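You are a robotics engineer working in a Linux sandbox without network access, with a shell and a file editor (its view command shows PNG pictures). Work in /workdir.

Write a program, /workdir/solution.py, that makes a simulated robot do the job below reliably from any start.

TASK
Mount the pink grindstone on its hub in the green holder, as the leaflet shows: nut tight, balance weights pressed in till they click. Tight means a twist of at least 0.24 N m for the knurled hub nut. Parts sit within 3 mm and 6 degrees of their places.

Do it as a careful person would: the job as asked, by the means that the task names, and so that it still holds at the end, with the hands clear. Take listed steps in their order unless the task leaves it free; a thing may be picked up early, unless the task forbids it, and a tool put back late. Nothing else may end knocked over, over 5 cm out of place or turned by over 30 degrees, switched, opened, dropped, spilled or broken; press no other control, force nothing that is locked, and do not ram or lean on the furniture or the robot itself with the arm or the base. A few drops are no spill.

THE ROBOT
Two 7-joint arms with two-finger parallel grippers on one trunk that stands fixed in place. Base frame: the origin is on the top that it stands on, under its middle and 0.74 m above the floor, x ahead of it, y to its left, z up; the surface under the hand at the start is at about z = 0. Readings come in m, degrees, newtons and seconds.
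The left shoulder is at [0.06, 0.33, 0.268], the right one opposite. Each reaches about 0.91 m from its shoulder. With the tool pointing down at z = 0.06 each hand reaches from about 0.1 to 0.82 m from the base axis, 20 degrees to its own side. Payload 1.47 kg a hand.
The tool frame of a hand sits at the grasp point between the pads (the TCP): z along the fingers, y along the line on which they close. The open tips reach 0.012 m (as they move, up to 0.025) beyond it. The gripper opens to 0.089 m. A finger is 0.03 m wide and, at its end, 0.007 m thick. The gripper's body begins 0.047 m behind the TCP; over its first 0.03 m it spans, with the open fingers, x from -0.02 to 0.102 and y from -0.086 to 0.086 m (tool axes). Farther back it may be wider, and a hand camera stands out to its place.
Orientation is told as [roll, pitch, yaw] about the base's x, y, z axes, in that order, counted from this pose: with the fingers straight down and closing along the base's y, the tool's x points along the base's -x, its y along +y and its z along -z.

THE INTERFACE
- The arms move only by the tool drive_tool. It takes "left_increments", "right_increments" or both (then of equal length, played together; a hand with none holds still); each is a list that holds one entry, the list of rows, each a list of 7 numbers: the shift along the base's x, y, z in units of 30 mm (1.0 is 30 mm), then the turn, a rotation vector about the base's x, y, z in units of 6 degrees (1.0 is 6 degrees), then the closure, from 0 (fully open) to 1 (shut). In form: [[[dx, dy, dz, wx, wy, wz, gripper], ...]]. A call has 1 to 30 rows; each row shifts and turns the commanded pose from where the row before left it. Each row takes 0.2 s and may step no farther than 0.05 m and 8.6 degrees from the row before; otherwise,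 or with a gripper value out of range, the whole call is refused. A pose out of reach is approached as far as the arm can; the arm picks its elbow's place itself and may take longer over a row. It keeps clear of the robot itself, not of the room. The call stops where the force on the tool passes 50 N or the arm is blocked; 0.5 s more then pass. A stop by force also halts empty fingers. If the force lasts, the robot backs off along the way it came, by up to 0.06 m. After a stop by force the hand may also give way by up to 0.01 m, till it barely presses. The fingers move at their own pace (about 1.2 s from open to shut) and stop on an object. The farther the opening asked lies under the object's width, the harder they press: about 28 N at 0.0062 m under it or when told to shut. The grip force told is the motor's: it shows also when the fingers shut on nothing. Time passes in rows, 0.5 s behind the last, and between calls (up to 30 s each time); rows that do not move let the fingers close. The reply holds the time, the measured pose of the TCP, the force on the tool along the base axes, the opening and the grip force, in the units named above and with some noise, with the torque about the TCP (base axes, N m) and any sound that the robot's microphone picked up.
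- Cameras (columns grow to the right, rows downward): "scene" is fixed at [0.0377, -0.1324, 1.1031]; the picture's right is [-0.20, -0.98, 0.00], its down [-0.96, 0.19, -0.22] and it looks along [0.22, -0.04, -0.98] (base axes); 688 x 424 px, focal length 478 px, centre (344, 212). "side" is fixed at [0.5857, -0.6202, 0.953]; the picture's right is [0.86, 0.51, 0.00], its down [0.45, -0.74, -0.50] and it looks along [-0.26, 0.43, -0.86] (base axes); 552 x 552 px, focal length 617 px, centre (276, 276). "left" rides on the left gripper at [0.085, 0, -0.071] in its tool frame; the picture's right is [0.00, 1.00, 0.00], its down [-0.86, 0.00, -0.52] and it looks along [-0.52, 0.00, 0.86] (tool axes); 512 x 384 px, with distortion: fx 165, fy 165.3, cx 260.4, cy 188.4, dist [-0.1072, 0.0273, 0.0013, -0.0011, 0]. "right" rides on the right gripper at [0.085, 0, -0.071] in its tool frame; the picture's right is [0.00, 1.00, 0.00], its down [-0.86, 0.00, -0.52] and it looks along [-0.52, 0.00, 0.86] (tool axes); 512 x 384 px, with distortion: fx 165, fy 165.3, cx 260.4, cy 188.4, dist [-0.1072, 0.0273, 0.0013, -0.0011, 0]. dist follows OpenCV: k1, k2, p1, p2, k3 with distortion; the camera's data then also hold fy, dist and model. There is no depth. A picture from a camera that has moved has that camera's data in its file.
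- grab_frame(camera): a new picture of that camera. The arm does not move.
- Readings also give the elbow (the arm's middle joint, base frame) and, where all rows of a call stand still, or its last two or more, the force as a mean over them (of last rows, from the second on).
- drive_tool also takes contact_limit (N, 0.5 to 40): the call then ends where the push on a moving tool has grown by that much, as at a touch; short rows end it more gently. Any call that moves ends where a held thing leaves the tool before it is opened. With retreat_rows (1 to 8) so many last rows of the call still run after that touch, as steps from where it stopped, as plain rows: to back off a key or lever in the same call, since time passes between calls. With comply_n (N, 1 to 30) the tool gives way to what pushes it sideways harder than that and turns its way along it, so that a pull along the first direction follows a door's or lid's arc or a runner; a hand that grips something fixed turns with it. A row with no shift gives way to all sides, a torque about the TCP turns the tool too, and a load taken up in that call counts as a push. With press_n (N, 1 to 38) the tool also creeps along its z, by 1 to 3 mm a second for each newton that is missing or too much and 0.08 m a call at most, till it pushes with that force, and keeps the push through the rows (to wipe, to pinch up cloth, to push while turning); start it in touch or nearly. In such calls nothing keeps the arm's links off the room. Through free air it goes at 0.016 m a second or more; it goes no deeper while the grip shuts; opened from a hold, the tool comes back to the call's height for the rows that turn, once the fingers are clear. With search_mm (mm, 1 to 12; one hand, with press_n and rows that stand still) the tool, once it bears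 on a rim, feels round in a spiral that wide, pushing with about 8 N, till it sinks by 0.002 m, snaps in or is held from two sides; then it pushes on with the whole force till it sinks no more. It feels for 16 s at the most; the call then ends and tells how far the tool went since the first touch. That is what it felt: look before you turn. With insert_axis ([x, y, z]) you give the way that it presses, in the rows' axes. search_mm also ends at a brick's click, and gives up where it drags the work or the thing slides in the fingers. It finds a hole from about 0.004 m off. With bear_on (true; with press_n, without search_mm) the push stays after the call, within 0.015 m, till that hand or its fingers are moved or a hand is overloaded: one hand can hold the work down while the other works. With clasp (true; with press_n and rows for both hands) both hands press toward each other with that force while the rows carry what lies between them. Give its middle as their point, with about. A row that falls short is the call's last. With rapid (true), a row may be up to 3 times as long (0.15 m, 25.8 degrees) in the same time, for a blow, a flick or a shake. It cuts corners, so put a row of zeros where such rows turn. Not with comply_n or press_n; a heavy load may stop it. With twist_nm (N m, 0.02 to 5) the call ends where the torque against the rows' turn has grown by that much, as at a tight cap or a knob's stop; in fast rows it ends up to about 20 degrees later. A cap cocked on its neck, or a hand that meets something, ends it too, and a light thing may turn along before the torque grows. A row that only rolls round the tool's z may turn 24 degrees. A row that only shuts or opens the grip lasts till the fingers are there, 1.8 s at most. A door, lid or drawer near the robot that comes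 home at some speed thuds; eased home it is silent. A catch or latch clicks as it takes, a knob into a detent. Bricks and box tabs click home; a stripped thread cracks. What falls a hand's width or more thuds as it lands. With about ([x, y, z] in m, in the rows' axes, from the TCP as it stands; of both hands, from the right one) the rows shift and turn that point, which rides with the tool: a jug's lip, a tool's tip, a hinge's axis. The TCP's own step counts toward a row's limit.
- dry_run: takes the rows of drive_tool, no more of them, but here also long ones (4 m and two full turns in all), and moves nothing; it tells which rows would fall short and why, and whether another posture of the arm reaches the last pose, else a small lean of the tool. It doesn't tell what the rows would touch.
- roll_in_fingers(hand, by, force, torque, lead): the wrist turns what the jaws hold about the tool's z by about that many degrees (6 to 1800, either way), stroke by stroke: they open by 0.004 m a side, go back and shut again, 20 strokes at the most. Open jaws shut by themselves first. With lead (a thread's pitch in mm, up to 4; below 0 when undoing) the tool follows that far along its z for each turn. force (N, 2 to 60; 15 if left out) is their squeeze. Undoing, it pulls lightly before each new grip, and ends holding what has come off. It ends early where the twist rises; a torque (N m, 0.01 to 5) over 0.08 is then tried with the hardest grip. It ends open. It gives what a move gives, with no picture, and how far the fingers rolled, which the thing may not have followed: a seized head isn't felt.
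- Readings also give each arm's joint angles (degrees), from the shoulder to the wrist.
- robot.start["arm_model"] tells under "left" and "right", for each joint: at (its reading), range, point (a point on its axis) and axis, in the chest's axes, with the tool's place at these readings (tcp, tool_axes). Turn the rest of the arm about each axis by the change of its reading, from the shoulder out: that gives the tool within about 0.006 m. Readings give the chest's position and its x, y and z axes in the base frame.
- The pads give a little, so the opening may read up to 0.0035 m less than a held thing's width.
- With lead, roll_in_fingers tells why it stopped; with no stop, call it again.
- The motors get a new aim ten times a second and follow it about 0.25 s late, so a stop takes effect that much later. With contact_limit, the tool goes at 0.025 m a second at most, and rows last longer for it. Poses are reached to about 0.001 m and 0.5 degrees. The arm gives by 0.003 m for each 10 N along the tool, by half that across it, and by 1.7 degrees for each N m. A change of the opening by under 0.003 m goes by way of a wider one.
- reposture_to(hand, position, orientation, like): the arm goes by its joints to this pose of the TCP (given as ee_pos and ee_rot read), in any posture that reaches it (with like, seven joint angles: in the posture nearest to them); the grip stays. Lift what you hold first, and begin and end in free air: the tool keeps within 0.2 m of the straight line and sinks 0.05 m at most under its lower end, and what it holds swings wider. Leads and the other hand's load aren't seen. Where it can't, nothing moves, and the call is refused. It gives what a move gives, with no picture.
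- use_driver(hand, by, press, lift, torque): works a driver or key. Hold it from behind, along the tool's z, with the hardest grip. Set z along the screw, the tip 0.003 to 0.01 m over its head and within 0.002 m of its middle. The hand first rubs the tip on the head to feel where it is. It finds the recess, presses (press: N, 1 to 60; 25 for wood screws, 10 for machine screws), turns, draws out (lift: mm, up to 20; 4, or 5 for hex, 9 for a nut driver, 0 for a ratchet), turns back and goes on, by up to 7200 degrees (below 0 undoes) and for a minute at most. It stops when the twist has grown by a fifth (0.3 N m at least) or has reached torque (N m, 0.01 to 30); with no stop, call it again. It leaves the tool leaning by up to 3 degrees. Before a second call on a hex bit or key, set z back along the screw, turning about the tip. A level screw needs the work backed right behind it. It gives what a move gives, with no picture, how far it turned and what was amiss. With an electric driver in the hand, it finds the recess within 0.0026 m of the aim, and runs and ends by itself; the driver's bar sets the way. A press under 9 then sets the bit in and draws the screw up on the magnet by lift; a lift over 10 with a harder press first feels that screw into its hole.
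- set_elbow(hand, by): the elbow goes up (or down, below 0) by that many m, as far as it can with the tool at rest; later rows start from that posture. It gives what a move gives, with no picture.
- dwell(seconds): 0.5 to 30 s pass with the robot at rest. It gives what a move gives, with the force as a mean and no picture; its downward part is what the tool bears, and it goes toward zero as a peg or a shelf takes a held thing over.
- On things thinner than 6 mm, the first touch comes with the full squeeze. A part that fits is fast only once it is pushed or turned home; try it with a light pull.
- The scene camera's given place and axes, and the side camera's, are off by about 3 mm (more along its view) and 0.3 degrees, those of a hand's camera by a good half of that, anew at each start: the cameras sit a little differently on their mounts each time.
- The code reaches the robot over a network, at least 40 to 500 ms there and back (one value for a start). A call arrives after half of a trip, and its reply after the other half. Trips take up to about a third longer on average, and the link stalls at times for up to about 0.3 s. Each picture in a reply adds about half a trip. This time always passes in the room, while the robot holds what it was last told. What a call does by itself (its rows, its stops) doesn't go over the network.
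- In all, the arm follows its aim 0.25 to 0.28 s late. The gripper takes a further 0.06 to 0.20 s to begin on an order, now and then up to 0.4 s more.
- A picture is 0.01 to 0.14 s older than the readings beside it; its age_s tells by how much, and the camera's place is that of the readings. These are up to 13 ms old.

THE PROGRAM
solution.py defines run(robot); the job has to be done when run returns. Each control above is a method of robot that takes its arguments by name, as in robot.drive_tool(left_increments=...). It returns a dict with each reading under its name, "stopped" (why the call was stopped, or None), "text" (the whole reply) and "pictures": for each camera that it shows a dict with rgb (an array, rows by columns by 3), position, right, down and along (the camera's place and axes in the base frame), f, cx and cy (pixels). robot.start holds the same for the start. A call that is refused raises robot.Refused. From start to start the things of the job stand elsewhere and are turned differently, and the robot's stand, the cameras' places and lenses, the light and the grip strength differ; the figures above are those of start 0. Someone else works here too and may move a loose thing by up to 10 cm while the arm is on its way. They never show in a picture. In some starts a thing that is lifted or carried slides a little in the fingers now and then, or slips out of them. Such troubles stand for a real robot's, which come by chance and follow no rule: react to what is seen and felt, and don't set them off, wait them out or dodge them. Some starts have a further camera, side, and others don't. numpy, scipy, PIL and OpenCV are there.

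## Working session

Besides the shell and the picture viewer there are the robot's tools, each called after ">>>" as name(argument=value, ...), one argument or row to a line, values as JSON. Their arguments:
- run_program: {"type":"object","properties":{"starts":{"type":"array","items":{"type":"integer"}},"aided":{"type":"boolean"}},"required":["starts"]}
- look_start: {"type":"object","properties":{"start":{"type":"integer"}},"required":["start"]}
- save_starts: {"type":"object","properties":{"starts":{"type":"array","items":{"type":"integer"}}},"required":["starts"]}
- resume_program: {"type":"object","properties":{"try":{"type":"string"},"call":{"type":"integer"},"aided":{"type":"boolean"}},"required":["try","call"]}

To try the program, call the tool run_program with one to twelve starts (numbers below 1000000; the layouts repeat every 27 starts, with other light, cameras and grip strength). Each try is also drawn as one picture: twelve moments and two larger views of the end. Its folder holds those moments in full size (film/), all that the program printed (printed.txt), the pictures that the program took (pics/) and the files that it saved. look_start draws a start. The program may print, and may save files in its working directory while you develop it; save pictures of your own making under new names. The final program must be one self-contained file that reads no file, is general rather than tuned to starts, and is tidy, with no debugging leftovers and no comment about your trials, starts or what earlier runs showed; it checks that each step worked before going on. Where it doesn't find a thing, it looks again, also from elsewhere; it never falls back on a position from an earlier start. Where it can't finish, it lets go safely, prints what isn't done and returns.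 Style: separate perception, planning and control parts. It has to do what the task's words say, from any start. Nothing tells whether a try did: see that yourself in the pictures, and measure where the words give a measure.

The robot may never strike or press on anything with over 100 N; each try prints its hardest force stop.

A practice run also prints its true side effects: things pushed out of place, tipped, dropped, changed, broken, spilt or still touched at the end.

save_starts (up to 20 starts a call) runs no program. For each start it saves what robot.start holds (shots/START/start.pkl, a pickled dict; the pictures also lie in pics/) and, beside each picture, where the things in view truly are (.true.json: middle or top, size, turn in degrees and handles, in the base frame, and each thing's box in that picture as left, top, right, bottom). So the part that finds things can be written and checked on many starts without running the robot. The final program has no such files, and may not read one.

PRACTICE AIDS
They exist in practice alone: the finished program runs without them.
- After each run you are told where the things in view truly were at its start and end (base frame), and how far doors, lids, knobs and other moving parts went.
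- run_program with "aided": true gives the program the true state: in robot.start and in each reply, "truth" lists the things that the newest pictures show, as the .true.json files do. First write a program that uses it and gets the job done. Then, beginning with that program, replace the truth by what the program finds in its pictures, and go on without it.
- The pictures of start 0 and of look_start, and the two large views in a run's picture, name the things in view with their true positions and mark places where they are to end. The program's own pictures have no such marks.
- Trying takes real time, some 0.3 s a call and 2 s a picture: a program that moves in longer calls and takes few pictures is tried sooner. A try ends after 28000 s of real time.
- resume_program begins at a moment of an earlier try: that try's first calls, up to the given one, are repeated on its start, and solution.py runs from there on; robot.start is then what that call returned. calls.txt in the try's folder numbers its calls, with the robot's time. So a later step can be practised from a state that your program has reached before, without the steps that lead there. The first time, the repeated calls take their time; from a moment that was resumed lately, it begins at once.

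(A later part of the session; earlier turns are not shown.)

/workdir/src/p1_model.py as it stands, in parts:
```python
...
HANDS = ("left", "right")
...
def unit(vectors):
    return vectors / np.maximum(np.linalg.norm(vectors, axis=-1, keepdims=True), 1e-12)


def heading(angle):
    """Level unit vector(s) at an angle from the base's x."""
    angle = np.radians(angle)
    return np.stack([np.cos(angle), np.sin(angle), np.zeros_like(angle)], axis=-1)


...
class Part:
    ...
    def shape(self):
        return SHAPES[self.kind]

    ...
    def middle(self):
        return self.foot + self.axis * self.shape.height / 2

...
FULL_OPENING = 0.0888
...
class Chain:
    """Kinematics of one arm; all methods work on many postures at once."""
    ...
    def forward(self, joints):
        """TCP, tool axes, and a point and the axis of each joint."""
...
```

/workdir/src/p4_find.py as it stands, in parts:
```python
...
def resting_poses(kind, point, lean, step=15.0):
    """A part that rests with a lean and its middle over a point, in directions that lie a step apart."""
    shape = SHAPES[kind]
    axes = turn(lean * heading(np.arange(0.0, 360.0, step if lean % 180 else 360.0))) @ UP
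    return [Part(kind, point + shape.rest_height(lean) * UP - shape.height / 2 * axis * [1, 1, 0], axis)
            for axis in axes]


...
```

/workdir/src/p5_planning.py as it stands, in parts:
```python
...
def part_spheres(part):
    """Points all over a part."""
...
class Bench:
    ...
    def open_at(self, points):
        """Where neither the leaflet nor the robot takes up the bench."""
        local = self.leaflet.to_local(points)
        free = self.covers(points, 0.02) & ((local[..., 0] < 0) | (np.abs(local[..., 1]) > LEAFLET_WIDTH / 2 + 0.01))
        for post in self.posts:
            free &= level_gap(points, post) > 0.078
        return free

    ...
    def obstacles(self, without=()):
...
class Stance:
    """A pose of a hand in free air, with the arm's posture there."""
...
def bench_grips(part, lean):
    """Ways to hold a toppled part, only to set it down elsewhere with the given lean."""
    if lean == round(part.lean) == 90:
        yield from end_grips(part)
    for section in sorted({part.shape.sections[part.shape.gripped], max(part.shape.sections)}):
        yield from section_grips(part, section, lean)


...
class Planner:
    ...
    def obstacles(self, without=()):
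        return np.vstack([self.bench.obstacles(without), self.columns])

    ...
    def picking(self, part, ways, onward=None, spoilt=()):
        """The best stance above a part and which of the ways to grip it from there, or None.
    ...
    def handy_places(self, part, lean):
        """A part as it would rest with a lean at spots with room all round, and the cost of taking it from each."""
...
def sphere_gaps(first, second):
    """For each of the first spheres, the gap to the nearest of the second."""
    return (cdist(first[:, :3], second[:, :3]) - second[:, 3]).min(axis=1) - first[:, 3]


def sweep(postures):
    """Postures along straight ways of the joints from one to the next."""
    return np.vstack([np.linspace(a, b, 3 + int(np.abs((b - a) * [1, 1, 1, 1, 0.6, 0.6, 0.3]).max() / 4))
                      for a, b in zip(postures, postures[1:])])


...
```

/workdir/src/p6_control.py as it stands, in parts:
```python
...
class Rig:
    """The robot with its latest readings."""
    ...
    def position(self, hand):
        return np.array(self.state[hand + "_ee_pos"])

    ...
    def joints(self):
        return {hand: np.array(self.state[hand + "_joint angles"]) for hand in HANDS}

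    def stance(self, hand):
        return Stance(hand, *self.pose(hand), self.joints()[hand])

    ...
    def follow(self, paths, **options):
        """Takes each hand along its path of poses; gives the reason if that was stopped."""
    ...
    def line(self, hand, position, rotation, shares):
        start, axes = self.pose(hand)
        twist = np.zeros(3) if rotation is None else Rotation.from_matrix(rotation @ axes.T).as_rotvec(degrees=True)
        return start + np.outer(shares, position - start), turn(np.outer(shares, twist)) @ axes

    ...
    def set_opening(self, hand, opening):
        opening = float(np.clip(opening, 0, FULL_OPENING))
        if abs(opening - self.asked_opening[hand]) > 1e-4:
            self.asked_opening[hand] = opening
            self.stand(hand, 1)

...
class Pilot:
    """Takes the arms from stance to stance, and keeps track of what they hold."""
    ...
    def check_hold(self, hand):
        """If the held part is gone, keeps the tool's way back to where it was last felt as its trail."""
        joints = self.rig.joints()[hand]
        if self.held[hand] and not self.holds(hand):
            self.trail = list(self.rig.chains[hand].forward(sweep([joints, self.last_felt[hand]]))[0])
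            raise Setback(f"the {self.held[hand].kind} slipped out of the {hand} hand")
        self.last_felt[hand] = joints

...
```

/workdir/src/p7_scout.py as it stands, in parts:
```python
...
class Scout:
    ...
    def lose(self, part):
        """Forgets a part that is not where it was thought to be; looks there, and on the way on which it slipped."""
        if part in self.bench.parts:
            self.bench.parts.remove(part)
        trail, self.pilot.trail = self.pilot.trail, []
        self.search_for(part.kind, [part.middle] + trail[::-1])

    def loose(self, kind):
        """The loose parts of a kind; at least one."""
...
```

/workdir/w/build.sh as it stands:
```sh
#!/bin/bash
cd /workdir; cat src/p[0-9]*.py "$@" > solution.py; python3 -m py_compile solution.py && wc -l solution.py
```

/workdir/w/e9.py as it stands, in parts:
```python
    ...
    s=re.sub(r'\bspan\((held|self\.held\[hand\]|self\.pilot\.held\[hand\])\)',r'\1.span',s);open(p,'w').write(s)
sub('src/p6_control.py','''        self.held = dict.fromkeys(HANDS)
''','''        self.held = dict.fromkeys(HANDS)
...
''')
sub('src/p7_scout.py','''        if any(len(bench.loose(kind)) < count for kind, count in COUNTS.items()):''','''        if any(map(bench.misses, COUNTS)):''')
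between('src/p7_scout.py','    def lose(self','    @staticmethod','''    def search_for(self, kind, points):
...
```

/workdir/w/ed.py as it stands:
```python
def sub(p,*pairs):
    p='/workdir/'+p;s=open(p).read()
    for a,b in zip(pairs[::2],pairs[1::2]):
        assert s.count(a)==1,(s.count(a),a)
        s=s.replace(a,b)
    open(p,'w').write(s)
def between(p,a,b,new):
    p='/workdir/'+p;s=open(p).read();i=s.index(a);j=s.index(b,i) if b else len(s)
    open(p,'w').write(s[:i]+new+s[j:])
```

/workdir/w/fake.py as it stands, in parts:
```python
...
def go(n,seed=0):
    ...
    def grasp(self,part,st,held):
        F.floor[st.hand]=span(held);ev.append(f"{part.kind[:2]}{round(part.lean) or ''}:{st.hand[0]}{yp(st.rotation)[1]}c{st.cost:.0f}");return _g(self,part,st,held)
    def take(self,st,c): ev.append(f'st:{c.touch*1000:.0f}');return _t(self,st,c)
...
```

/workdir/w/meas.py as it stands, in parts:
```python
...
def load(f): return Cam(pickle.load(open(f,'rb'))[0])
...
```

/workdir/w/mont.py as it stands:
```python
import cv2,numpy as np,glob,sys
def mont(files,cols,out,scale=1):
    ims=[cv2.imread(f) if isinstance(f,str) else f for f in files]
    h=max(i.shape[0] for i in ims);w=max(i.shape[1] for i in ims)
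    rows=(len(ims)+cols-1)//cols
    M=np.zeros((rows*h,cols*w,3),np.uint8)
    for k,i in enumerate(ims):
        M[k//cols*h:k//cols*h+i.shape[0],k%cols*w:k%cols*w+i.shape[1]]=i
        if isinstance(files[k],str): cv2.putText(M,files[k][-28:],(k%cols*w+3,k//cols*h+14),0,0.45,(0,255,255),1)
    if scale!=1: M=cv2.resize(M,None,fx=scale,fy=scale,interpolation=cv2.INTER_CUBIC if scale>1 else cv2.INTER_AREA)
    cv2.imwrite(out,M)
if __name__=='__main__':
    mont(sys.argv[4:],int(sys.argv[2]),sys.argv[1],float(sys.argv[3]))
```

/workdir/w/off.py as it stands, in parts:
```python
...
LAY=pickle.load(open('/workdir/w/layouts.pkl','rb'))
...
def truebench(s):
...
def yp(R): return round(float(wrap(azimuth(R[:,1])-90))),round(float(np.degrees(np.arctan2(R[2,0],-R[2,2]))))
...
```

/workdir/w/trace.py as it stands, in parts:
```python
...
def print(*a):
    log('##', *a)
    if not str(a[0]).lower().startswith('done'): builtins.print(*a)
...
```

```bash
cd /workdir/w; cat > e10.py <<'EOF'
from ed import *
sub('src/p6_control.py','''keeps the tool's way back to where it was last felt as its trail''','''keeps the tool's way from where it was last felt as its trail''','sweep([joints, self.last_felt[hand]])','sweep([self.last_felt[hand], joints])')
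sub('src/p7_scout.py','[part.middle] + trail[::-1]','[part.middle] + trail')
EOF
python3 e10.py; sed -i 's/span(held)/held.span/' fake.py drop.py; cp drop.py drop_low.py
cat > drop.py <<'EOF'
DROP = {}
_reach = Pilot.reach
def _w(self, goal, other_stays=False):
    DROP['pilot'] = self; return _reach(self, goal, other_stays)
Pilot.reach = _w
_rep = Rig.reposture
def _w(rig, stance):
    hand = stance.hand; held = DROP['pilot'].held[hand]
    if 'rng' not in DROP:
        DROP['rng'] = rng = np.random.default_rng(int(rig.robot.start['pictures']['scene']['rgb'].sum()))
        DROP['todo'] = list(rng.choice(['hub', 'blotter', 'nut', 'weight', 'flange'], 2, False, [.36, .16, .16, .16, .16]))
    rng = DROP['rng']
    if held and held.kind in DROP['todo']:
        u = rng.uniform(0.0, 0.7); q0 = rig.joints()[hand]; q = q0 + u * (stance.joints - q0)
        p, R, _, _ = rig.chains[hand].forward(np.array([q, q + 0.05 * (stance.joints - q0)]))
        if _rep(rig, Stance(hand, p[0], R[0], q)):
            DROP['todo'].remove(held.kind); ask = rig.asked_opening[hand]
            way = unit((p[1] - p[0]) * [1, 1, 0]) * rng.uniform(0.0, 0.06)
            print(f'DROP {held.kind} {u:.2f} {rig.position(hand).round(2)}')
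            rig.asked_opening[hand] = min(held.span + 0.008, FULL_OPENING)
            rig.follow({hand: rig.line(hand, rig.position(hand) + way, None, np.array([.25, .5, .75, 1]))})
            rig.set_opening(hand, ask)
    return _rep(rig, stance)
Rig.reposture = _w
EOF
cat > c25.py <<'EOF'
from off import *
import multiprocessing as mp
def one(n):
    S=pickle.load(open(f'/workdir/shots/{n}/start.pkl','rb'));ch={h:Chain(S,h) for h in HANDS}
    rng=np.random.default_rng(n);out=[]
    for k in range(2):
        b=truebench(n);b.surveyed=True;P=Planner(ch,b)
        if not b.loose('hub'): return
        hub=b.loose('hub')[0]
        for _ in range(99):
            q=resting_poses('hub',(hub.foot+rng.uniform(0,.6)*(b.holder.origin-hub.foot)+rng.uniform(0,.1)*heading(rng.uniform(0,360)))*[1,1,0],116)[rng.integers(24)]
            o=P.obstacles([hub]);o=o[o[:,2]-o[:,3]<0.06]*[1,1,0,1];g=sphere_gaps(part_spheres(q)*[1,1,0,1],o).min()
            if g>0.005 and b.open_at(q.foot[None])[0]: break
        hub.foot,hub.axis=q.foot,q.axis;r=None
        for lean in (0,*hub.shape.toppled):
            r=P.picking(hub,bench_grips(hub,lean),partial(P.settings,P.handy_places(hub,lean)))
            if r: break
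        out.append(f"{hub.middle[:2]} gap {g:.3f}: "+(f"lean {lean} span {r[1].span} pitch {yp(r[0].rotation)[1]} c{r[0].cost:.1f}" if r else 'NONE'))
    print(n,*out,sep=' | ',flush=True)
with mp.get_context('fork').Pool(2) as P: P.map(one,list(LAY)[:16],1)
EOF
export OMP_NUM_THREADS=1; time python3 c25.py
```

```text
0 | [ 0.415 -0.108] gap 0.008: lean 35 span 0.058 pitch -26 c3.2 | [ 0.434 -0.141] gap 0.009: lean 90 span 0.058 pitch -13 c1.7
2 | [0.418 0.014] gap 0.021: lean 35 span 0.058 pitch -41 c1.6 | [ 0.461 -0.064] gap 0.024: lean 35 span 0.058 pitch 41 c1.5
1 | [0.271 0.328] gap 0.085: lean 90 span 0.058 pitch -2 c2.0 | [0.229 0.273] gap 0.008: lean 35 span 0.058 pitch 40 c3.0
3 | [0.233 0.288] gap 0.081: lean 90 span 0.058 pitch -17 c3.4 | [0.183 0.314] gap 0.036: lean 90 span 0.058 pitch 32 c5.4
4 | [0.341 0.107] gap 0.021: lean 35 span 0.058 pitch -41 c1.4 | [0.287 0.169] gap 0.069: lean 35 span 0.058 pitch -26 c1.2
6 | [ 0.47  -0.027] gap 0.023: lean 35 span 0.058 pitch 56 c0.9 | [ 0.464 -0.05 ] gap 0.031: lean 90 span 0.058 pitch 13 c0.4
5 | [ 0.264 -0.05 ] gap 0.031: lean 35 span 0.058 pitch 41 c1.5 | [ 0.313 -0.072] gap 0.005: NONE
8 | [0.311 0.396] gap 0.096: lean 35 span 0.058 pitch -41 c1.4 | [0.341 0.294] gap 0.019: lean 35 span 0.058 pitch 55 c1.3
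7 | [0.309 0.025] gap 0.017: lean 35 span 0.058 pitch -26 c3.8 | [0.399 0.07 ] gap 0.054: lean 35 span 0.058 pitch 41 c1.5
9 | [ 0.297 -0.067] gap 0.029: lean 35 span 0.058 pitch -41 c0.6 | [ 0.302 -0.055] gap 0.046: lean 35 span 0.058 pitch -26 c1.6
10 | [0.237 0.123] gap 0.008: lean 35 span 0.058 pitch -41 c2.4 | [0.324 0.154] gap 0.025: lean 35 span 0.058 pitch 56 c1.7
11 | [0.25  0.104] gap 0.017: lean 35 span 0.058 pitch -26 c8.5 | [0.296 0.123] gap 0.032: lean 90 span 0.058 pitch 13 c0.7
12 | [ 0.117 -0.215] gap 0.035: NONE | [ 0.143 -0.267] gap 0.011: lean 90 span 0.058 pitch 32 c7.9
13 | [0.34  0.073] gap 0.046: lean 35 span 0.058 pitch 40 c1.5 | [0.216 0.316] gap 0.052: lean 35 span 0.058 pitch -41 c1.0
15 | [ 0.278 -0.007] gap 0.050: lean 35 span 0.058 pitch -41 c0.7 | [ 0.317 -0.076] gap 0.008: lean 35 span 0.058 pitch 41 c3.2
16 | [0.333 0.206] gap 0.030: lean 35 span 0.058 pitch -41 c1.4 | [0.327 0.222] gap 0.048: lean 35 span 0.058 pitch -25 c1.7
real	8m23.490s
user	16m6.983s
sys	0m0.798s
```

```bash
cd /workdir; w/build.sh w/dbg.py w/trace.py w/drop.py; python3 -c "import solution"
```

```text
2475 solution.py
```

>>> run_program(
  starts=[55,62,57,58,59,60,64,66],
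  aided=true,
)

```text
start 55: the program ran to its end; ended at 532 s after 319 calls; force stops 0; side effects: none; picture: runs/024_start55/film.png
truly, at the start (base frame, m): wheel hub middle [0.203, 0.4, 0.035], turned -172.0 degrees; blue card blotter middle [0.176, 0.211, 0.021], turned -112.0 degrees; pink grindstone middle [0.233, -0.278, 0.038], turned -113.0 degrees; blue card blotter middle [0.14, 0.122, 0.021], turned -112.0 degrees; outer flange middle [0.304, 0.023, 0.006], turned 25.0 degrees; knurled hub nut middle [0.337, -0.124, 0.01], turned 72.0 degrees; brass balance weight middle [0.139, -0.068, 0.012], turned -166.0 degrees; brass balance weight middle [0.217, 0.049, 0.012], turned 154.0 degrees; brass balance weight middle [0.405, -0.086, 0.012], turned 151.0 degrees; leaflet middle [0.539, -0.077, 0.133], turned -86.0 degrees; wheel rest middle [0.233, -0.278, 0.019], turned -113.0 degrees; blotter board middle [0.158, 0.167, 0.013], turned -112.0 degrees; weight block middle [0.155, -0.31, 0.007], turned -90.0 degrees; black crate middle [0.57, -0.485, 0.052], turned -87.0 degrees
truly, at the end (base frame, m): wheel hub middle [0.238, 0.043, 0.02], turned 135.0 degrees; blue card blotter middle [0.229, -0.075, 0.046], turned -172.0 degrees; pink grindstone middle [0.233, -0.278, 0.038], turned -113.0 degrees; blue card blotter middle [0.231, -0.076, 0.047], turned -107.0 degrees; outer flange middle [0.304, 0.023, 0.006], turned 25.0 degrees; knurled hub nut middle [0.337, -0.124, 0.01], turned 72.0 degrees; brass balance weight middle [0.139, -0.068, 0.012], turned -166.0 degrees; brass balance weight middle [0.136, 0.052, 0.006], turned 165.0 degrees; brass balance weight middle [0.405, -0.086, 0.012], turned 151.0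 degrees; wheel rest middle [0.233, -0.278, 0.019], turned -113.0 degrees; weight block middle [0.155, -0.31, 0.007], turned -90.0 degrees; blotter board middle [0.158, 0.167, 0.013], turned -112.0 degrees
DROP hub 0.48 [0.35 0.23 0.21]
Setback: the hub slipped out of the left hand.
Setback: no hand can take up the hub at [ 0.23  -0.071  0.068].
Setback: the hub slipped out of the right hand.
Setback: a weight nearby did not show where it was seen.
DROP blotter 0.09 [0.15 0.1  0.14]
Setback: the blotter slipped out of the right hand.
Setback: no hand can take up the blotter at [ 0.23  -0.075  0.046].
Setback: no hand can take up the blotter at [ 0.23  -0.075  0.047].
CRASH IndexError: list index out of range

start 62: the program ran to its end; ended at 876 s after 482 calls; force stops 0; side effects: none; picture: runs/024_start62/film.png
truly, at the start (base frame, m): wheel hub middle [0.359, 0.399, 0.035], turned 25.0 degrees; blue card blotter middle [0.262, 0.235, 0.021], turned -108.0 degrees; pink grindstone middle [0.323, -0.284, 0.038], turned -88.0 degrees; blue card blotter middle [0.233, 0.144, 0.021], turned -108.0 degrees; outer flange middle [0.169, 0.038, 0.006], turned 19.0 degrees; knurled hub nut middle [0.182, -0.184, 0.01], turned -146.0 degrees; brass balance weight middle [0.178, -0.117, 0.012], turned 119.0 degrees; brass balance weight middle [0.339, -0.174, 0.012], turned 121.0 degrees; brass balance weight middle [0.43, -0.298, 0.012], turned 166.0 degrees; wheel rest middle [0.323, -0.284, 0.019], turned -88.0 degrees; blotter board middle [0.248, 0.19, 0.013], turned -108.0 degrees; weight block middle [0.255, -0.31, 0.007], turned -90.0 degrees; leaflet middle [0.644, -0.066, 0.133], turned -98.0 degrees
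truly, at the end (base frame, m): wheel hub middle [0.33, -0.075, 0.066], turned -91.0 degrees; blue card blotter middle [0.33, -0.075, 0.056], turned -138.0 degrees; pink grindstone middle [0.33, -0.075, 0.065], turned -89.0 degrees; blue card blotter middle [0.33, -0.075, 0.073], turned -147.0 degrees; outer flange middle [0.33, -0.075, 0.08], turned 3.0 degrees; knurled hub nut middle [0.33, -0.075, 0.095], turned -135.0 degrees; brass balance weight middle [0.348, -0.063, 0.091], turned 1.0 degrees; brass balance weight middle [0.331, -0.097, 0.091], turned 125.0 degrees; brass balance weight middle [0.311, -0.065, 0.091], turned -100.0 degrees; blotter board middle [0.248, 0.19, 0.013], turned -108.0 degrees; weight block middle [0.255, -0.31, 0.007], turned -90.0 degrees; wheel rest middle [0.323, -0.284, 0.019], turned -88.0 degrees
DROP hub 0.50 [0.43 0.18 0.19]
Setback: the hub slipped out of the left hand.
Setback: no hand can take up the hub at [ 0.335 -0.07   0.068].
DROP weight 0.12 [ 0.21 -0.11  0.16]
Setback: the weight slipped out of the left hand.
Setback: the weight first had to be moved to where there is more room.

start 57: the program ran to its end; ended at 851 s after 483 calls; force stops 0; side effects: none; picture: runs/024_start57/film.png
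truly, at the start (base frame, m): wheel hub middle [0.22, 0.332, 0.035], turned 68.0 degrees; blue card blotter middle [0.417, 0.322, 0.021], turned -116.0 degrees; pink grindstone middle [0.352, -0.205, 0.038], turned -122.0 degrees; blue card blotter middle [0.376, 0.235, 0.021], turned -116.0 degrees; outer flange middle [0.329, 0.069, 0.006], turned -167.0 degrees; knurled hub nut middle [0.109, -0.139, 0.01], turned 11.0 degrees; brass balance weight middle [0.243, -0.005, 0.012], turned 71.0 degrees; brass balance weight middle [0.184, -0.115, 0.012], turned 120.0 degrees; brass balance weight middle [0.346, -0.35, 0.012], turned 64.0 degrees; blotter board middle [0.396, 0.278, 0.013], turned -116.0 degrees; wheel rest middle [0.352, -0.205, 0.019], turned -122.0 degrees; leaflet middle [0.596, -0.073, 0.133], turned -92.0 degrees; weight block middle [0.255, -0.31, 0.007], turned -90.0 degrees
truly, at the end (base frame, m): wheel hub middle [0.33, -0.075, 0.066], turned -2.0 degrees; blue card blotter middle [0.33, -0.075, 0.073], turned -147.0 degrees; pink grindstone middle [0.33, -0.075, 0.065], turned -108.0 degrees; blue card blotter middle [0.33, -0.074, 0.056], turned -161.0 degrees; outer flange middle [0.33, -0.075, 0.08], turned 178.0 degrees; knurled hub nut middle [0.33, -0.075, 0.095], turned -8.0 degrees; brass balance weight middle [0.348, -0.087, 0.091], turned -98.0 degrees; brass balance weight middle [0.311, -0.086, 0.091], turned 103.0 degrees; brass balance weight middle [0.331, -0.054, 0.091], turned 150.0 degrees; weight block middle [0.255, -0.31, 0.007], turned -90.0 degrees; wheel rest middle [0.353, -0.205, 0.019], turned -122.0 degrees; blotter board middle [0.396, 0.278, 0.013], turned -115.0 degrees; leaflet middle [0.596, -0.073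, 0.133], turned -92.0 degrees
DROP hub 0.23 [0.31 0.28 0.21]
Setback: the hub slipped out of the left hand.
Setback: no hand can take up the hub at [ 0.335 -0.07   0.068].
DROP weight 0.54 [ 0.27 -0.08  0.16]
Setback: the weight slipped out of the left hand.
Setback: the weight first had to be moved to where there is more room.

start 58: the program ran to its end; ended at 949 s after 499 calls; force stops 0; side effects: none; picture: runs/024_start58/film.png
truly, at the start (base frame, m): wheel hub middle [0.247, 0.367, 0.035], turned 60.0 degrees; blue card blotter middle [0.408, 0.318, 0.021], turned -87.0 degrees; pink grindstone middle [0.335, -0.221, 0.038], turned -74.0 degrees; blue card blotter middle [0.413, 0.222, 0.021], turned -87.0 degrees; outer flange middle [0.183, 0.08, 0.006], turned 33.0 degrees; knurled hub nut middle [0.315, 0.043, 0.01], turned -157.0 degrees; brass balance weight middle [0.2, -0.411, 0.012], turned 138.0 degrees; brass balance weight middle [0.405, -0.37, 0.012], turned 67.0 degrees; brass balance weight middle [0.105, -0.225, 0.012], turned -14.0 degrees; leaflet middle [0.631, -0.075, 0.133], turned -98.0 degrees; wheel rest middle [0.335, -0.221, 0.019], turned -74.0 degrees; weight block middle [0.255, -0.31, 0.007], turned -90.0 degrees; blotter board middle [0.41, 0.27, 0.013], turned -87.0 degrees
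truly, at the end (base frame, m): wheel hub middle [0.33, -0.075, 0.066], turned -1.0 degrees; blue card blotter middle [0.33, -0.075, 0.072], turned -134.0 degrees; pink grindstone middle [0.33, -0.076, 0.063], turned -74.0 degrees; blue card blotter middle [0.402, 0.101, 0.001], turned -117.0 degrees; outer flange middle [0.33, -0.075, 0.078], turned 15.0 degrees; knurled hub nut middle [0.33, -0.075, 0.094], turned 44.0 degrees; brass balance weight middle [0.345, -0.06, 0.089], turned -147.0 degrees; brass balance weight middle [0.309, -0.07, 0.089], turned -157.0 degrees; brass balance weight middle [0.336, -0.096, 0.089], turned -103.0 degrees; weight block middle [0.255, -0.31, 0.007], turned -90.0 degrees; blotter board middle [0.41, 0.27, 0.013], turned -87.0 degrees; wheel rest middle [0.336, -0.221, 0.019], turned -74.0 degrees
DROP blotter 0.41 [0.4  0.11 0.17]
Setback: the blotter slipped out of the right hand.
DROP nut 0.50 [0.33 0.   0.16]
Setback: the nut slipped out of the right hand.
Setback: the nut is no longer where it was seen.
Setback: the nut slid over the thread.
Setback: the nut first had to be moved to where there is more room.
Setback: the nut first had to be moved to where there is more room.

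start 59: the program ran to its end; ended at 1275 s after 592 calls; force stops 0; side effects: none; picture: runs/024_start59/film.png
truly, at the start (base frame, m): wheel hub middle [0.256, -0.047, 0.035], turned -19.0 degrees; blue card blotter middle [0.171, 0.128, 0.021], turned -73.0 degrees; pink grindstone middle [0.563, -0.324, 0.038], turned -17.0 degrees; blue card blotter middle [0.198, 0.036, 0.021], turned -73.0 degrees; outer flange middle [0.122, -0.032, 0.006], turned -5.0 degrees; knurled hub nut middle [0.19, -0.123, 0.01], turned 6.0 degrees; brass balance weight middle [0.494, -0.129, 0.012], turned -71.0 degrees; brass balance weight middle [0.343, -0.047, 0.012], turned -32.0 degrees; brass balance weight middle [0.412, -0.073, 0.012], turned 11.0 degrees; leaflet middle [0.587, 0.044, 0.133], turned -47.0 degrees; weight block middle [0.47, -0.393, 0.007], turned -45.0 degrees; wheel rest middle [0.563, -0.324, 0.019], turned -17.0 degrees; blotter board middle [0.185, 0.082, 0.013], turned -73.0 degrees
truly, at the end (base frame, m): wheel hub middle [0.357, -0.173, 0.066], turned -47.0 degrees; blue card blotter middle [0.251, 0.066, 0.001], turned -84.0 degrees; pink grindstone middle [0.357, -0.173, 0.063], turned -30.0 degrees; blue card blotter middle [0.357, -0.173, 0.072], turned -104.0 degrees; outer flange middle [0.357, -0.173, 0.078], turned 40.0 degrees; knurled hub nut middle [0.357, -0.173, 0.094], turned 20.0 degrees; brass balance weight middle [0.336, -0.177, 0.089], turned 76.0 degrees; brass balance weight middle [0.365, -0.153, 0.089], turned -50.0 degrees; brass balance weight middle [0.371, -0.19, 0.089], turned -98.0 degrees; blotter board middle [0.185, 0.082, 0.013], turned -73.0 degrees; weight block middle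 [0.47, -0.393, 0.007], turned -45.0 degrees
DROP hub 0.05 [ 0.26 -0.05  0.18]
Setback: the hub slipped out of the left hand.
Setback: no hand can take up the hub at [ 0.353 -0.165  0.068].
DROP blotter 0.22 [0.24 0.07 0.15]
Setback: the blotter slipped out of the right hand.
Setback: the blotter slipped out of the left hand.

start 60: the program ran to its end; ended at 1298 s after 624 calls; force stops 1, the hardest at 50 N; side effects: none; picture: runs/024_start60/film.png
truly, at the start (base frame, m): wheel hub middle [0.443, -0.076, 0.035], turned 82.0 degrees; blue card blotter middle [0.289, 0.267, 0.021], turned -123.0 degrees; pink grindstone middle [0.406, -0.228, 0.038], turned -92.0 degrees; blue card blotter middle [0.237, 0.187, 0.021], turned -123.0 degrees; outer flange middle [0.381, 0.051, 0.006], turned 39.0 degrees; knurled hub nut middle [0.221, -0.203, 0.01], turned 10.0 degrees; brass balance weight middle [0.153, -0.167, 0.012], turned 49.0 degrees; brass balance weight middle [0.304, -0.345, 0.012], turned -87.0 degrees; brass balance weight middle [0.191, -0.088, 0.012], turned 72.0 degrees; leaflet middle [0.64, -0.025, 0.133], turned -92.0 degrees; wheel rest middle [0.406, -0.228, 0.019], turned -92.0 degrees; weight block middle [0.255, -0.31, 0.007], turned -90.0 degrees; blotter board middle [0.263, 0.227, 0.013], turned -123.0 degrees
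truly, at the end (base frame, m): wheel hub middle [0.33, -0.075, 0.066], turned 90.0 degrees; blue card blotter middle [0.333, -0.036, 0.085], turned -57.0 degrees; pink grindstone middle [0.331, -0.075, 0.063], turned -80.0 degrees; blue card blotter middle [0.331, -0.075, 0.072], turned -151.0 degrees; outer flange middle [0.331, -0.075, 0.078], turned 30.0 degrees; knurled hub nut middle [0.33, -0.075, 0.095], turned 0.0 degrees; brass balance weight middle [0.153, -0.167, 0.012], turned 49.0 degrees; brass balance weight middle [0.38, -0.076, 0.077], turned -23.0 degrees; brass balance weight middle [0.204, -0.097, 0.006], turned 158.0 degrees; blotter board middle [0.263, 0.227, 0.013], turned -123.0 degrees; weight block middle [0.255, -0.31, 0.007], turned -90.0 degrees; wheel rest middle [0.406, -0.228, 0.019], turned -92.0 degrees; black crate middle [0.67, -0.485, 0.052], turned -87.0 degrees
DROP blotter 0.59 [0.35 0.07 0.16]
Setback: the blotter slipped out of the right hand.
Setback: the blotter slipped out of the right hand.
Setback: the flange is no longer where it was seen.
Setback: the flange is no longer where it was seen.
Setback: the flange slipped out of the left hand.
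Setback: the nut is no longer where it was seen.
DROP weight 0.10 [ 0.19 -0.09  0.16]
Setback: the weight slipped out of the left hand.
CRASH IndexError: list index out of range

start 64: the program ran to its end; ended at 900 s after 504 calls; force stops 0; side effects: none; picture: runs/024_start64/film.png
truly, at the start (base frame, m): wheel hub middle [0.203, 0.226, 0.035], turned -147.0 degrees; blue card blotter middle [0.433, 0.235, 0.021], turned -104.0 degrees; pink grindstone middle [0.369, -0.309, 0.038], turned -99.0 degrees; blue card blotter middle [0.41, 0.142, 0.021], turned -104.0 degrees; outer flange middle [0.279, 0.067, 0.006], turned -123.0 degrees; knurled hub nut middle [0.13, -0.104, 0.01], turned -11.0 degrees; brass balance weight middle [0.21, -0.262, 0.012], turned 159.0 degrees; brass balance weight middle [0.32, -0.198, 0.012], turned -134.0 degrees; brass balance weight middle [0.179, -0.137, 0.012], turned -69.0 degrees; leaflet middle [0.634, -0.068, 0.133], turned -94.0 degrees; blotter board middle [0.422, 0.189, 0.013], turned -104.0 degrees; wheel rest middle [0.369, -0.309, 0.019], turned -99.0 degrees; weight block middle [0.255, -0.31, 0.007], turned -90.0 degrees
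truly, at the end (base frame, m): wheel hub middle [0.33, -0.075, 0.066], turned 179.0 degrees; blue card blotter middle [0.451, 0.102, 0.005], turned 179.0 degrees; pink grindstone middle [0.33, -0.075, 0.063], turned -95.0 degrees; blue card blotter middle [0.33, -0.075, 0.072], turned 129.0 degrees; outer flange middle [0.33, -0.075, 0.078], turned -155.0 degrees; knurled hub nut middle [0.33, -0.075, 0.094], turned 41.0 degrees; brass balance weight middle [0.321, -0.055, 0.089], turned 170.0 degrees; brass balance weight middle [0.317, -0.093, 0.089], turned -168.0 degrees; brass balance weight middle [0.352, -0.077, 0.089], turned -85.0 degrees; weight block middle [0.255, -0.31, 0.007], turned -90.0 degrees; wheel rest middle [0.369, -0.308, 0.019], turned -98.0 degrees
Setback: the hub is no longer where it was seen.
Setback: the hub slipped out of the right hand.
DROP hub 0.34 [0.31 0.13 0.19]
Setback: the hub slipped out of the right hand.
Setback: no hand can take up the hub at [ 0.33  -0.08   0.068].
DROP blotter 0.41 [0.42 0.12 0.17]
Setback: the blotter slipped out of the right hand.
Setback: the nut slipped out of the left hand.

start 66: the program ran to its end; ended at 1130 s after 644 calls; force stops 0; side effects: none; picture: runs/024_start66/film.png
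truly, at the start (base frame, m): wheel hub middle [0.067, -0.199, 0.035], turned 93.0 degrees; blue card blotter middle [0.183, 0.001, 0.021], turned -29.0 degrees; pink grindstone middle [0.487, -0.297, 0.038], turned -61.0 degrees; blue card blotter middle [0.267, -0.046, 0.021], turned -29.0 degrees; outer flange middle [0.118, -0.091, 0.006], turned -81.0 degrees; knurled hub nut middle [0.288, -0.336, 0.01], turned -94.0 degrees; brass balance weight middle [0.452, -0.068, 0.012], turned -43.0 degrees; brass balance weight middle [0.483, -0.103, 0.012], turned -165.0 degrees; brass balance weight middle [0.435, -0.519, 0.012], turned 161.0 degrees; leaflet middle [0.518, 0.079, 0.133], turned -41.0 degrees; wheel rest middle [0.487, -0.297, 0.019], turned -61.0 degrees; weight block middle [0.47, -0.392, 0.007], turned -45.0 degrees; blotter board middle [0.225, -0.022, 0.013], turned -29.0 degrees
truly, at the end (base frame, m): wheel hub middle [0.357, -0.173, 0.066], turned 133.0 degrees; blue card blotter middle [0.357, -0.173, 0.073], turned -1.0 degrees; pink grindstone middle [0.357, -0.173, 0.065], turned -62.0 degrees; blue card blotter middle [0.357, -0.173, 0.056], turned -17.0 degrees; outer flange middle [0.357, -0.174, 0.08], turned -21.0 degrees; knurled hub nut middle [0.357, -0.173, 0.095], turned -79.0 degrees; brass balance weight middle [0.349, -0.194, 0.091], turned 130.0 degrees; brass balance weight middle [0.378, -0.17, 0.091], turned -156.0 degrees; brass balance weight middle [0.343, -0.157, 0.091], turned -85.0 degrees; weight block middle [0.47, -0.392, 0.007], turned -45.0 degrees; wheel rest middle [0.49, -0.297, 0.019], turned -60.0 degrees
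DROP hub 0.68 [ 0.28 -0.13  0.19]
Setback: the hub slipped out of the right hand.
Setback: no hand can take up the hub at [ 0.362 -0.166  0.066].
DROP flange 0.09 [ 0.14 -0.1   0.15]
Setback: the flange slipped out of the left hand.
Setback: no hand can take up the flange at [ 0.357 -0.172  0.072].
Setback: the flange is no longer where it was seen.
```

```bash
cd /workdir; cat src/p3_fit.py | sed -n 1,125p; for s in 55 60; do grep -A12 Traceback runs/024_start$s/log.txt | tail -7 | cut -c1-160; done; grep -h "FIT inspect" runs/024_*/log.txt | awk '{print}' | sed -E 's/ +/ /g' | grep -E "hub|blotter|flange|nut" | sort -k3,3 -s | cut -c14-120
```

```text
def pierced(shape, points, eye, nearest):
    """Which lines from points to the eye (part's axes) run through the part, from `nearest` of the way on."""
    rays = eye - points + 1e-12
    closest = -(points * rays)[:, :2].sum(axis=1) / (rays[:, :2] ** 2).sum(axis=1)
    hit = np.zeros(len(points), bool)
    for radius, bottom, top in shape.sections:
        ends = np.sort([(z - points[:, 2]) / rays[:, 2] for z in (bottom + 1e-5, top - 1e-5)], axis=0)
        first, last = np.clip(ends, nearest, 1)
        radii = [level_gap(points + rays * way[:, None], 0) for way in (first, last, np.clip(closest, first, last))]
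        hit |= (last > first) & (radii[2] < radius - 1e-4) & (np.maximum(*radii[:2]) > shape.bore + 1e-4)
    return hit


def in_sight(view, points, kind):
    """Which points of a part are hidden neither by the robot nor, well before them, by parts of another kind."""
    seen = view.sees(points)
    for part in view.screens:
        if part.kind != kind:
            local = (np.vstack([points, view.origin]) - part.foot) @ part.frame
            seen &= ~pierced(part.shape, local[:-1], local[-1], 0.06)
    return seen


def outline(view, part):
    """The part's edges that a view shows, in the part's axes: points and the edges' directions.

    Only steel parts show clear edges within their silhouette.
    """
    shape, frame = part.shape, part.frame
    eye = (view.origin - part.foot) @ frame
    round_sections = shape.sections[1:] if part.kind == "hub" else shape.sections
    points, directions = [], []
    for radius, bottom, top in round_sections + (((shape.bore, 0.0, shape.height),) if shape.bore else ()):
        around = heading(np.linspace(0, 360, int(np.clip(radius * 2500, 20, 90)), endpoint=False))
        for height in (bottom, top):
            points.append(around * radius + height * UP)
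            directions.append(np.cross(UP, around) * (-1 if radius == shape.bore else 1) * np.sign(eye[2] - height))
        if level_gap(eye, 0) > radius != shape.bore:
            heights = spaced(bottom, top, 0.002 / max(level_gap(unit(eye), 0), 0.1))[1:-1]
            for side in (-1, 1):
                bearing = azimuth(eye) + side * np.degrees(np.arccos(radius / level_gap(eye, 0)))
                points.append(heading(bearing) * radius + np.outer(heights, UP))
                directions.append(np.tile(side * UP, (len(heights), 1)))
    points, directions = np.vstack(points), np.vstack(directions)
    shown = ~pierced(shape, points, eye, 0.0 if part.kind in ("hub", "nut") else -1.0)
    shown &= in_sight(view, points @ frame.T + part.foot, part.kind)
    return points[shown], directions[shown]


def edge_pixels(view, points, directions):
    """Where edges lie in the picture, and their normals there."""
    pixels = view.project(points)
    along = unit(view.project(points + 1e-4 * directions) - pixels)
    return pixels, along[:, ::-1] * [-1, 1]


def edge_support(view, pixels, normals):
    """How clearly the picture shows an edge with that normal at each pixel, from 0 to 1."""
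    excess = np.maximum(view.contrast(pixels, normals) - view.contrast(pixels, normals[:, ::-1] * [-1, 1]), 0)
    return excess / (excess + 0.05 * (view.sample(pixels).mean(axis=-1) + 0.2))


def seek_edges(view, points, directions, reach):
    """For each model edge, the picture's edge within `reach` pixels: where, normal and weight."""
    pixels, normals = edge_pixels(view, points, directions)
    offsets = np.arange(-reach - 0.25, reach + 0.3, 0.25)
    profile = view.contrast(pixels[:, None] + offsets[:, None] * normals[:, None], normals[:, None])
    profile = ndimage.gaussian_filter1d(profile, 1.0, axis=1, mode="nearest")
    before, middle, after = profile[:, :-2], profile[:, 1:-1], profile[:, 2:]
    merit = middle * (middle >= before) * (middle > after) * np.exp(-0.5 * (offsets[1:-1] / reach) ** 2)
    best = np.arange(len(pixels)), merit.argmax(axis=1)
    bend = np.maximum(2 * middle[best] - before[best] - after[best], 1e-9)
    offset = offsets[1:-1][best[1]] + 0.125 * np.clip((after[best] - before[best]) / bend, -1, 1)
    found = pixels + offset[:, None] * normals
    return found, normals, edge_support(view, found, normals) * (merit[best] > 0)


def seek_outline(view, points, directions, reach):
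    """As seek_edges, but all the edges shift together, which is surer from afar."""
    pixels, normals = edge_pixels(view, points, directions)
    shifts = lattice(*[spaced(-reach, reach, 0.75)] * 2)
    support = edge_support(view, pixels + shifts[:, None], normals).mean(axis=1)
    return pixels + shifts[support.argmax()], normals, np.full(len(pixels), 0.1)


FINE_STAGES = ((seek_edges, 2.0), (seek_edges, 1.25))


def settle(model, spreads, stages):
    """Parameters near zero with which the edges of model(parameters) lie on those of the pictures."""
    spreads = np.append(spreads, 0.5)
    scaled = np.zeros(len(spreads))
    for seek, reach in stages:
        targets = [seek(*edges, reach) for edges in model((scaled * spreads)[:-1])]

        def misses(trial):
            *parameters, swell = trial * spreads
            rows = [(((view.project(points) - found) * normals).sum(axis=1) + swell) * weights
                    for (view, points, _), (found, normals, weights) in zip(model(np.array(parameters)), targets)]
            return np.concatenate(rows + [0.3 * trial * targets[0][2].max()])

        scaled = least_squares(misses, scaled, loss="cauchy", f_scale=0.3, max_nfev=12).x
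    return (scaled * spreads)[:-1]


def fit_part(views, guesses, slides, reach, pivots=()):
    """The pose near one of the guesses whose edges the pictures show best, and how well.

    The part may shift along `slides` (by `reach` along the first two) and turn about `pivots`.
    """
    slides, pivots = np.array(slides), np.reshape(pivots, (-1, 3))
    step = min(view.pixel_size(guesses[0].middle) for view in views)
    shifts = lattice(*[spaced(-reach, reach, step)] * 2) @ slides[:2]

    def edges(part):
        found = [(view, *outline(view, part)) for view in views]
        return [(view, points @ part.frame.T + part.foot, directions @ part.frame.T)
                for view, points, directions in found if len(points) >= 8]

    def support(part, offsets):
        rows = [edge_support(view, view.project(points + offsets[:, None]), edge_pixels(view, points, directions)[1])
                for view, points, directions in edges(part)]
        return np.hstack(rows).mean(axis=1) if rows else np.zeros(len(offsets))
    ~~~~~~~~~~~^^^^^^^^^^^^
  File "solution.py", line 2141, in persist
    act()
    ~~~^^
  File "solution.py", line 2218, in mount_ring
    hand = handler.fetch(kind, seats)
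  File "solution.py", line 1839, in fetch
    ~~~~~~~~~~~^^^^^^^^^^^^
  File "solution.py", line 2150, in persist
    if check():
       ~~~~~^^
  File "solution.py", line 2426, in _w
    r = f(*a, **k)
  File "solution.py", line 2308, in inspect_weight
blotter [232.1 -71.1 54.2] ax [-0.9 0.7] s0.36 ERR [ 61.1 -170.1 43.2] tilt 23 yaw -96.0
blotter [228.8 -75.3 44.6] ax [-0.5 -1.9] s0.85 ERR [-0.2 -0.3 -0.4] tilt 0 yaw -172.0
blotter [228.9 -75.4 44. ] ax [0.1 1.4] s0.85 ERR [-0.1 -0.4 -1. ] tilt 0 yaw -172.0
blotter [230.1 -75.4 44.7] ax [-0.4 2.2] s0.85 ERR [ 1.1 -0.4 -0.3] tilt 0 yaw -172.0
blotter [230.1 -75.4 45.6] ax [0.3 3.3] s0.85 ERR [-0.9 0.7 -0.4] tilt 0 yaw -107.0
blotter [330. -74.3 53.6] ax [-0.1 0.9] s0.80 ERR [-0. -0.2 -1.4] tilt 0 yaw -161.0
blotter [330.5 -74.4 71.3] ax [-0.6 -0.9] s0.85 ERR [ 0.5 -0.4 -0.7] tilt 0 yaw -145.0
blotter [330.2 -74.7 53.8] ax [2.8 4.1] s0.68 ERR [ -71.8 -175.6 53.8] tilt 0 yaw -117.0
blotter [329.5 -75.4 69.9] ax [0.5 1.1] s0.85 ERR [-0.5 -0.4 -1.1] tilt 0 yaw -133.0
blotter [ 357. -173.3 52.9] ax [-6.2 3.6] s0.66 ERR [ 158.9 -209.2 32.9] tilt 0 yaw -73.0
blotter [ 358. -173.9 56. ] ax [-9.4 2.4] s0.65 ERR [ 159.8 -209.9 36. ] tilt 0 yaw -73.0
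blotter [ 357.2 -172.8 55.4] ax [ 8.9 -1.5] s0.60 ERR [ 159.3 -208.8 35.4] tilt 0 yaw -73.0
blotter [ 357.4 -172.9 53.4] ax [-4.3 4. ] s0.70 ERR [ 159.3 -208.8 33.4] tilt 0 yaw -73.0
blotter [ 356.5 -173.8 71.1] ax [-1.3 1. ] s0.85 ERR [-0.6 0.2 0.1] tilt 0 yaw -103.0
blotter [329.1 -75.3 56.3] ax [4.5 8.8] s0.64 ERR [ -18.8 -133.2 47.3] tilt 20 yaw -111.0
blotter [330.8 -75.6 56.2] ax [-4.4 8.1] s0.71 ERR [ -17.3 -133.5 47.1] tilt 20 yaw -111.0
blotter [329.5 -74.3 50.3] ax [-1.8 4. ] s0.71 ERR [ -18.5 -132.3 41.2] tilt 20 yaw -111.0
blotter [330.4 -74.8 70.6] ax [ 0.6 -1.1] s0.86 ERR [ 0.4 0.2 -0.4] tilt 0 yaw -151.0
blotter [329.2 -75.1 52.8] ax [-2.3 -2.2] s0.82 ERR [ 0.1 -0.2 -2.2] tilt 0 yaw -137.0
blotter [330.4 -75.5 70.6] ax [-0.5 -0.5] s0.87 ERR [ 0.4 0.5 -1.4] tilt 0 yaw -147.0
blotter [329.8 -75.7 53.8] ax [1.3 2.6] s0.67 ERR [-112.2 -183.6 41.8] tilt 26 yaw -144.0
blotter [329.6 -73.2 75.8] ax [-3.9 11. ] s0.27 ERR [-108.5 -177.1 67.8] tilt 170 yaw 174.0
blotter [330.5 -74.4 69.9] ax [-0.8 0.6] s0.86 ERR [ 0.4 -0.4 -1.1] tilt 180 yaw 131.0
blotter [ 357. -173.2 53.8] ax [-1.1 -1.7] s0.81 ERR [ 0. -0.3 -1.2] tilt 0 yaw -13.0
blotter [ 357.5 -172.4 71.6] ax [-1.3 -0.3] s0.86 ERR [ 0.5 -0.4 -0.4] tilt 0 yaw 4.0
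flange [330.1 -75.5 71.7] ax [2.8 0.4] s0.77 ERR [ 0.4 0.6 -2.3] tilt 0 yaw 180.0
flange [329.9 -74.9 71.3] ax [0.7 0.3] s0.78 ERR [-0.1 0.1 -1.7] tilt 0 yaw 16.0
flange [ 356.9 -173.4 71.1] ax [-3. -1.] s0.77 ERR [-0.5 0.5 -1.9] tilt 0 yaw 41.0
flange [330.7 -75.2 71.2] ax [ 2.3 -1. ] s0.75 ERR [-0.1 -0.3 -1.8] tilt 0 yaw 30.0
flange [330.5 -74.8 72.8] ax [ 2.9 -1.1] s0.80 ERR [ 0.8 0.1 -1.2] tilt 0 yaw 4.0
flange [330.2 -74.9 70.7] ax [ 0.3 -1.4] s0.77 ERR [ 0.2 -0. -2.3] tilt 0 yaw -154.0
flange [ 357.3 -170.9 67.6] ax [ -0.8 -16.9] s0.79 ERR [220.2 -69.7 67.3] tilt 0 yaw -79.0
flange [ 357.3 -173.4 66.6] ax [ 0.6 13.5] s0.79 ERR [220.3 -69. 66.4] tilt 0 yaw -79.0
flange [ 356.7 -173.5 72.4] ax [ 1.9 -2.2] s0.77 ERR [-0.1 0.2 -1.6] tilt 0 yaw -20.0
hub [234.9 -83. 36. ] ax [-8.6 20.7] s0.33 ERR [-121.3 -298.5 32.7] tilt 0 yaw 159.0
hub [227.9 -75.6 30.3] ax [0.1 2.3] s0.31 ERR [ -10. -117.3 44.8] tilt 117 yaw 135.0
hub [329.8 -81.6 36. ] ax [ 9.4 19.9] s0.32 ERR [ 63.5 -372.6 32.8] tilt 0 yaw 53.0
hub [329.6 -74.7 30.9] ax [ 0.8 -0.7] s0.60 ERR [ 0.1 -0.2 -0.6] tilt 0 yaw -1.0
hub [329.5 -74. 30.9] ax [ 0.8 -1.8] s0.63 ERR [ 0. -0. -0.6] tilt 0 yaw 0.0
hub [ 353.2 -171. 34.5] ax [-0.3 10.2] s0.32 ERR [ 85. -138.8 33.4] tilt 42 yaw -15.0
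hub [ 364.9 -175. 43.2] ax [-7.5 0.4] s0.58 ERR [-0.6 0.2 -1.6] tilt 9 yaw -98.0
hub [ 357. -172.5 32.2] ax [ 0.6 -1.1] s0.66 ERR [-0.7 -0.2 0.6] tilt 0 yaw -45.0
hub [329.9 -75.1 31.1] ax [0.2 0.7] s0.61 ERR [ 0. 0.3 -0.4] tilt 0 yaw 89.0
hub [322.7 -82.1 37.9] ax [19.9 19.9] s0.30 ERR [ -92.3 -241. 32.9] tilt 0 yaw -21.0
hub [329.3 -74.7 31.3] ax [ 0.4 -1.2] s0.68 ERR [-0.5 -0.4 -0.2] tilt 0 yaw -90.0
hub [329.1 -68.1 35.3] ax [ 1.8 -19.3] s0.31 ERR [ 19.2 -207.7 32.7] tilt 0 yaw -151.0
hub [329. -75.4 31.2] ax [0.5 0.5] s0.64 ERR [-0.7 -0.1 -0.3] tilt 0 yaw -180.0
hub [ 357. -178.8 33.9] ax [ 7.6 21.2] s0.30 ERR [ 85.6 -33.1 30.6] tilt 0 yaw 96.0
hub [ 355.8 -173.2 30.7] ax [ 2.1 -0.5] s0.67 ERR [ 0.1 -0.5 -0.9] tilt 0 yaw 135.0
nut [329.8 -75.6 96.2] ax [0.1 2.5] s0.68 ERR [-0.1 -0.2 -0.8] tilt 0 yaw 13.0
nut nut [329.4 -74.5 85.4] ax [ 1.5 -1.7] s0.68 ERR [-0.3 0.2 -0.7] tilt 0 yaw -8.0
nut [330.7 -74.4 91.4] ax [10.5 -2.2] s0.42 ERR [ 24.3 -162.7 90.2] tilt 180 yaw 165.0
nut [328.9 -74.4 95.9] ax [ 1.5 -2.3] s0.73 ERR [ 0.2 0.2 -1.1] tilt 0 yaw -3.0
nut nut [329.7 -74. 84.2] ax [ 1.6 -2.4] s0.73 ERR [-0. 0.7 -0.8] tilt 0 yaw 43.0
nut [ 357. -172.9 94.6] ax [1.9 4.4] s0.62 ERR [ 0.3 0.8 -2.4] tilt 0 yaw 9.0
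nut nut [ 358.4 -172.6 84.6] ax [-3.3 -1.4] s0.71 ERR [ 0.9 0.1 -0.4] tilt 0 yaw 19.0
nut [330.8 -74.4 95.9] ax [-1.7 -2.5] s0.74 ERR [ 0.5 0.2 -1.1] tilt 0 yaw 28.0
nut nut [330.6 -73.9 85.4] ax [-1.7 -2.5] s0.71 ERR [ 0.4 0.7 -0.6] tilt 0 yaw -1.0
nut [330.9 -74.4 95.7] ax [-3.6 -1.9] s0.71 ERR [ 0.4 0.3 -1.3] tilt 0 yaw -117.0
nut nut [329.3 -73.9 85.1] ax [ 2.1 -4.5] s0.70 ERR [-0.3 0.4 -0.9] tilt 0 yaw -135.0
nut [330.6 -74.4 95.5] ax [-1.7 -2.2] s0.74 ERR [ 0.3 0.2 -1.5] tilt 0 yaw 9.0
nut nut [330. -73.8 84.1] ax [-0. -4.1] s0.72 ERR [-0. 0.6 -0.9] tilt 0 yaw 40.0
nut [ 357.6 -173.2 96.6] ax [-1.8 0.2] s0.71 ERR [ 0.3 -0.1 -0.4] tilt 0 yaw -62.0
nut nut [ 357.8 -174.3 86. ] ax [-3.9 3.7] s0.72 ERR [ 0.2 -0.7 -0. ] tilt 0 yaw -79.0
```

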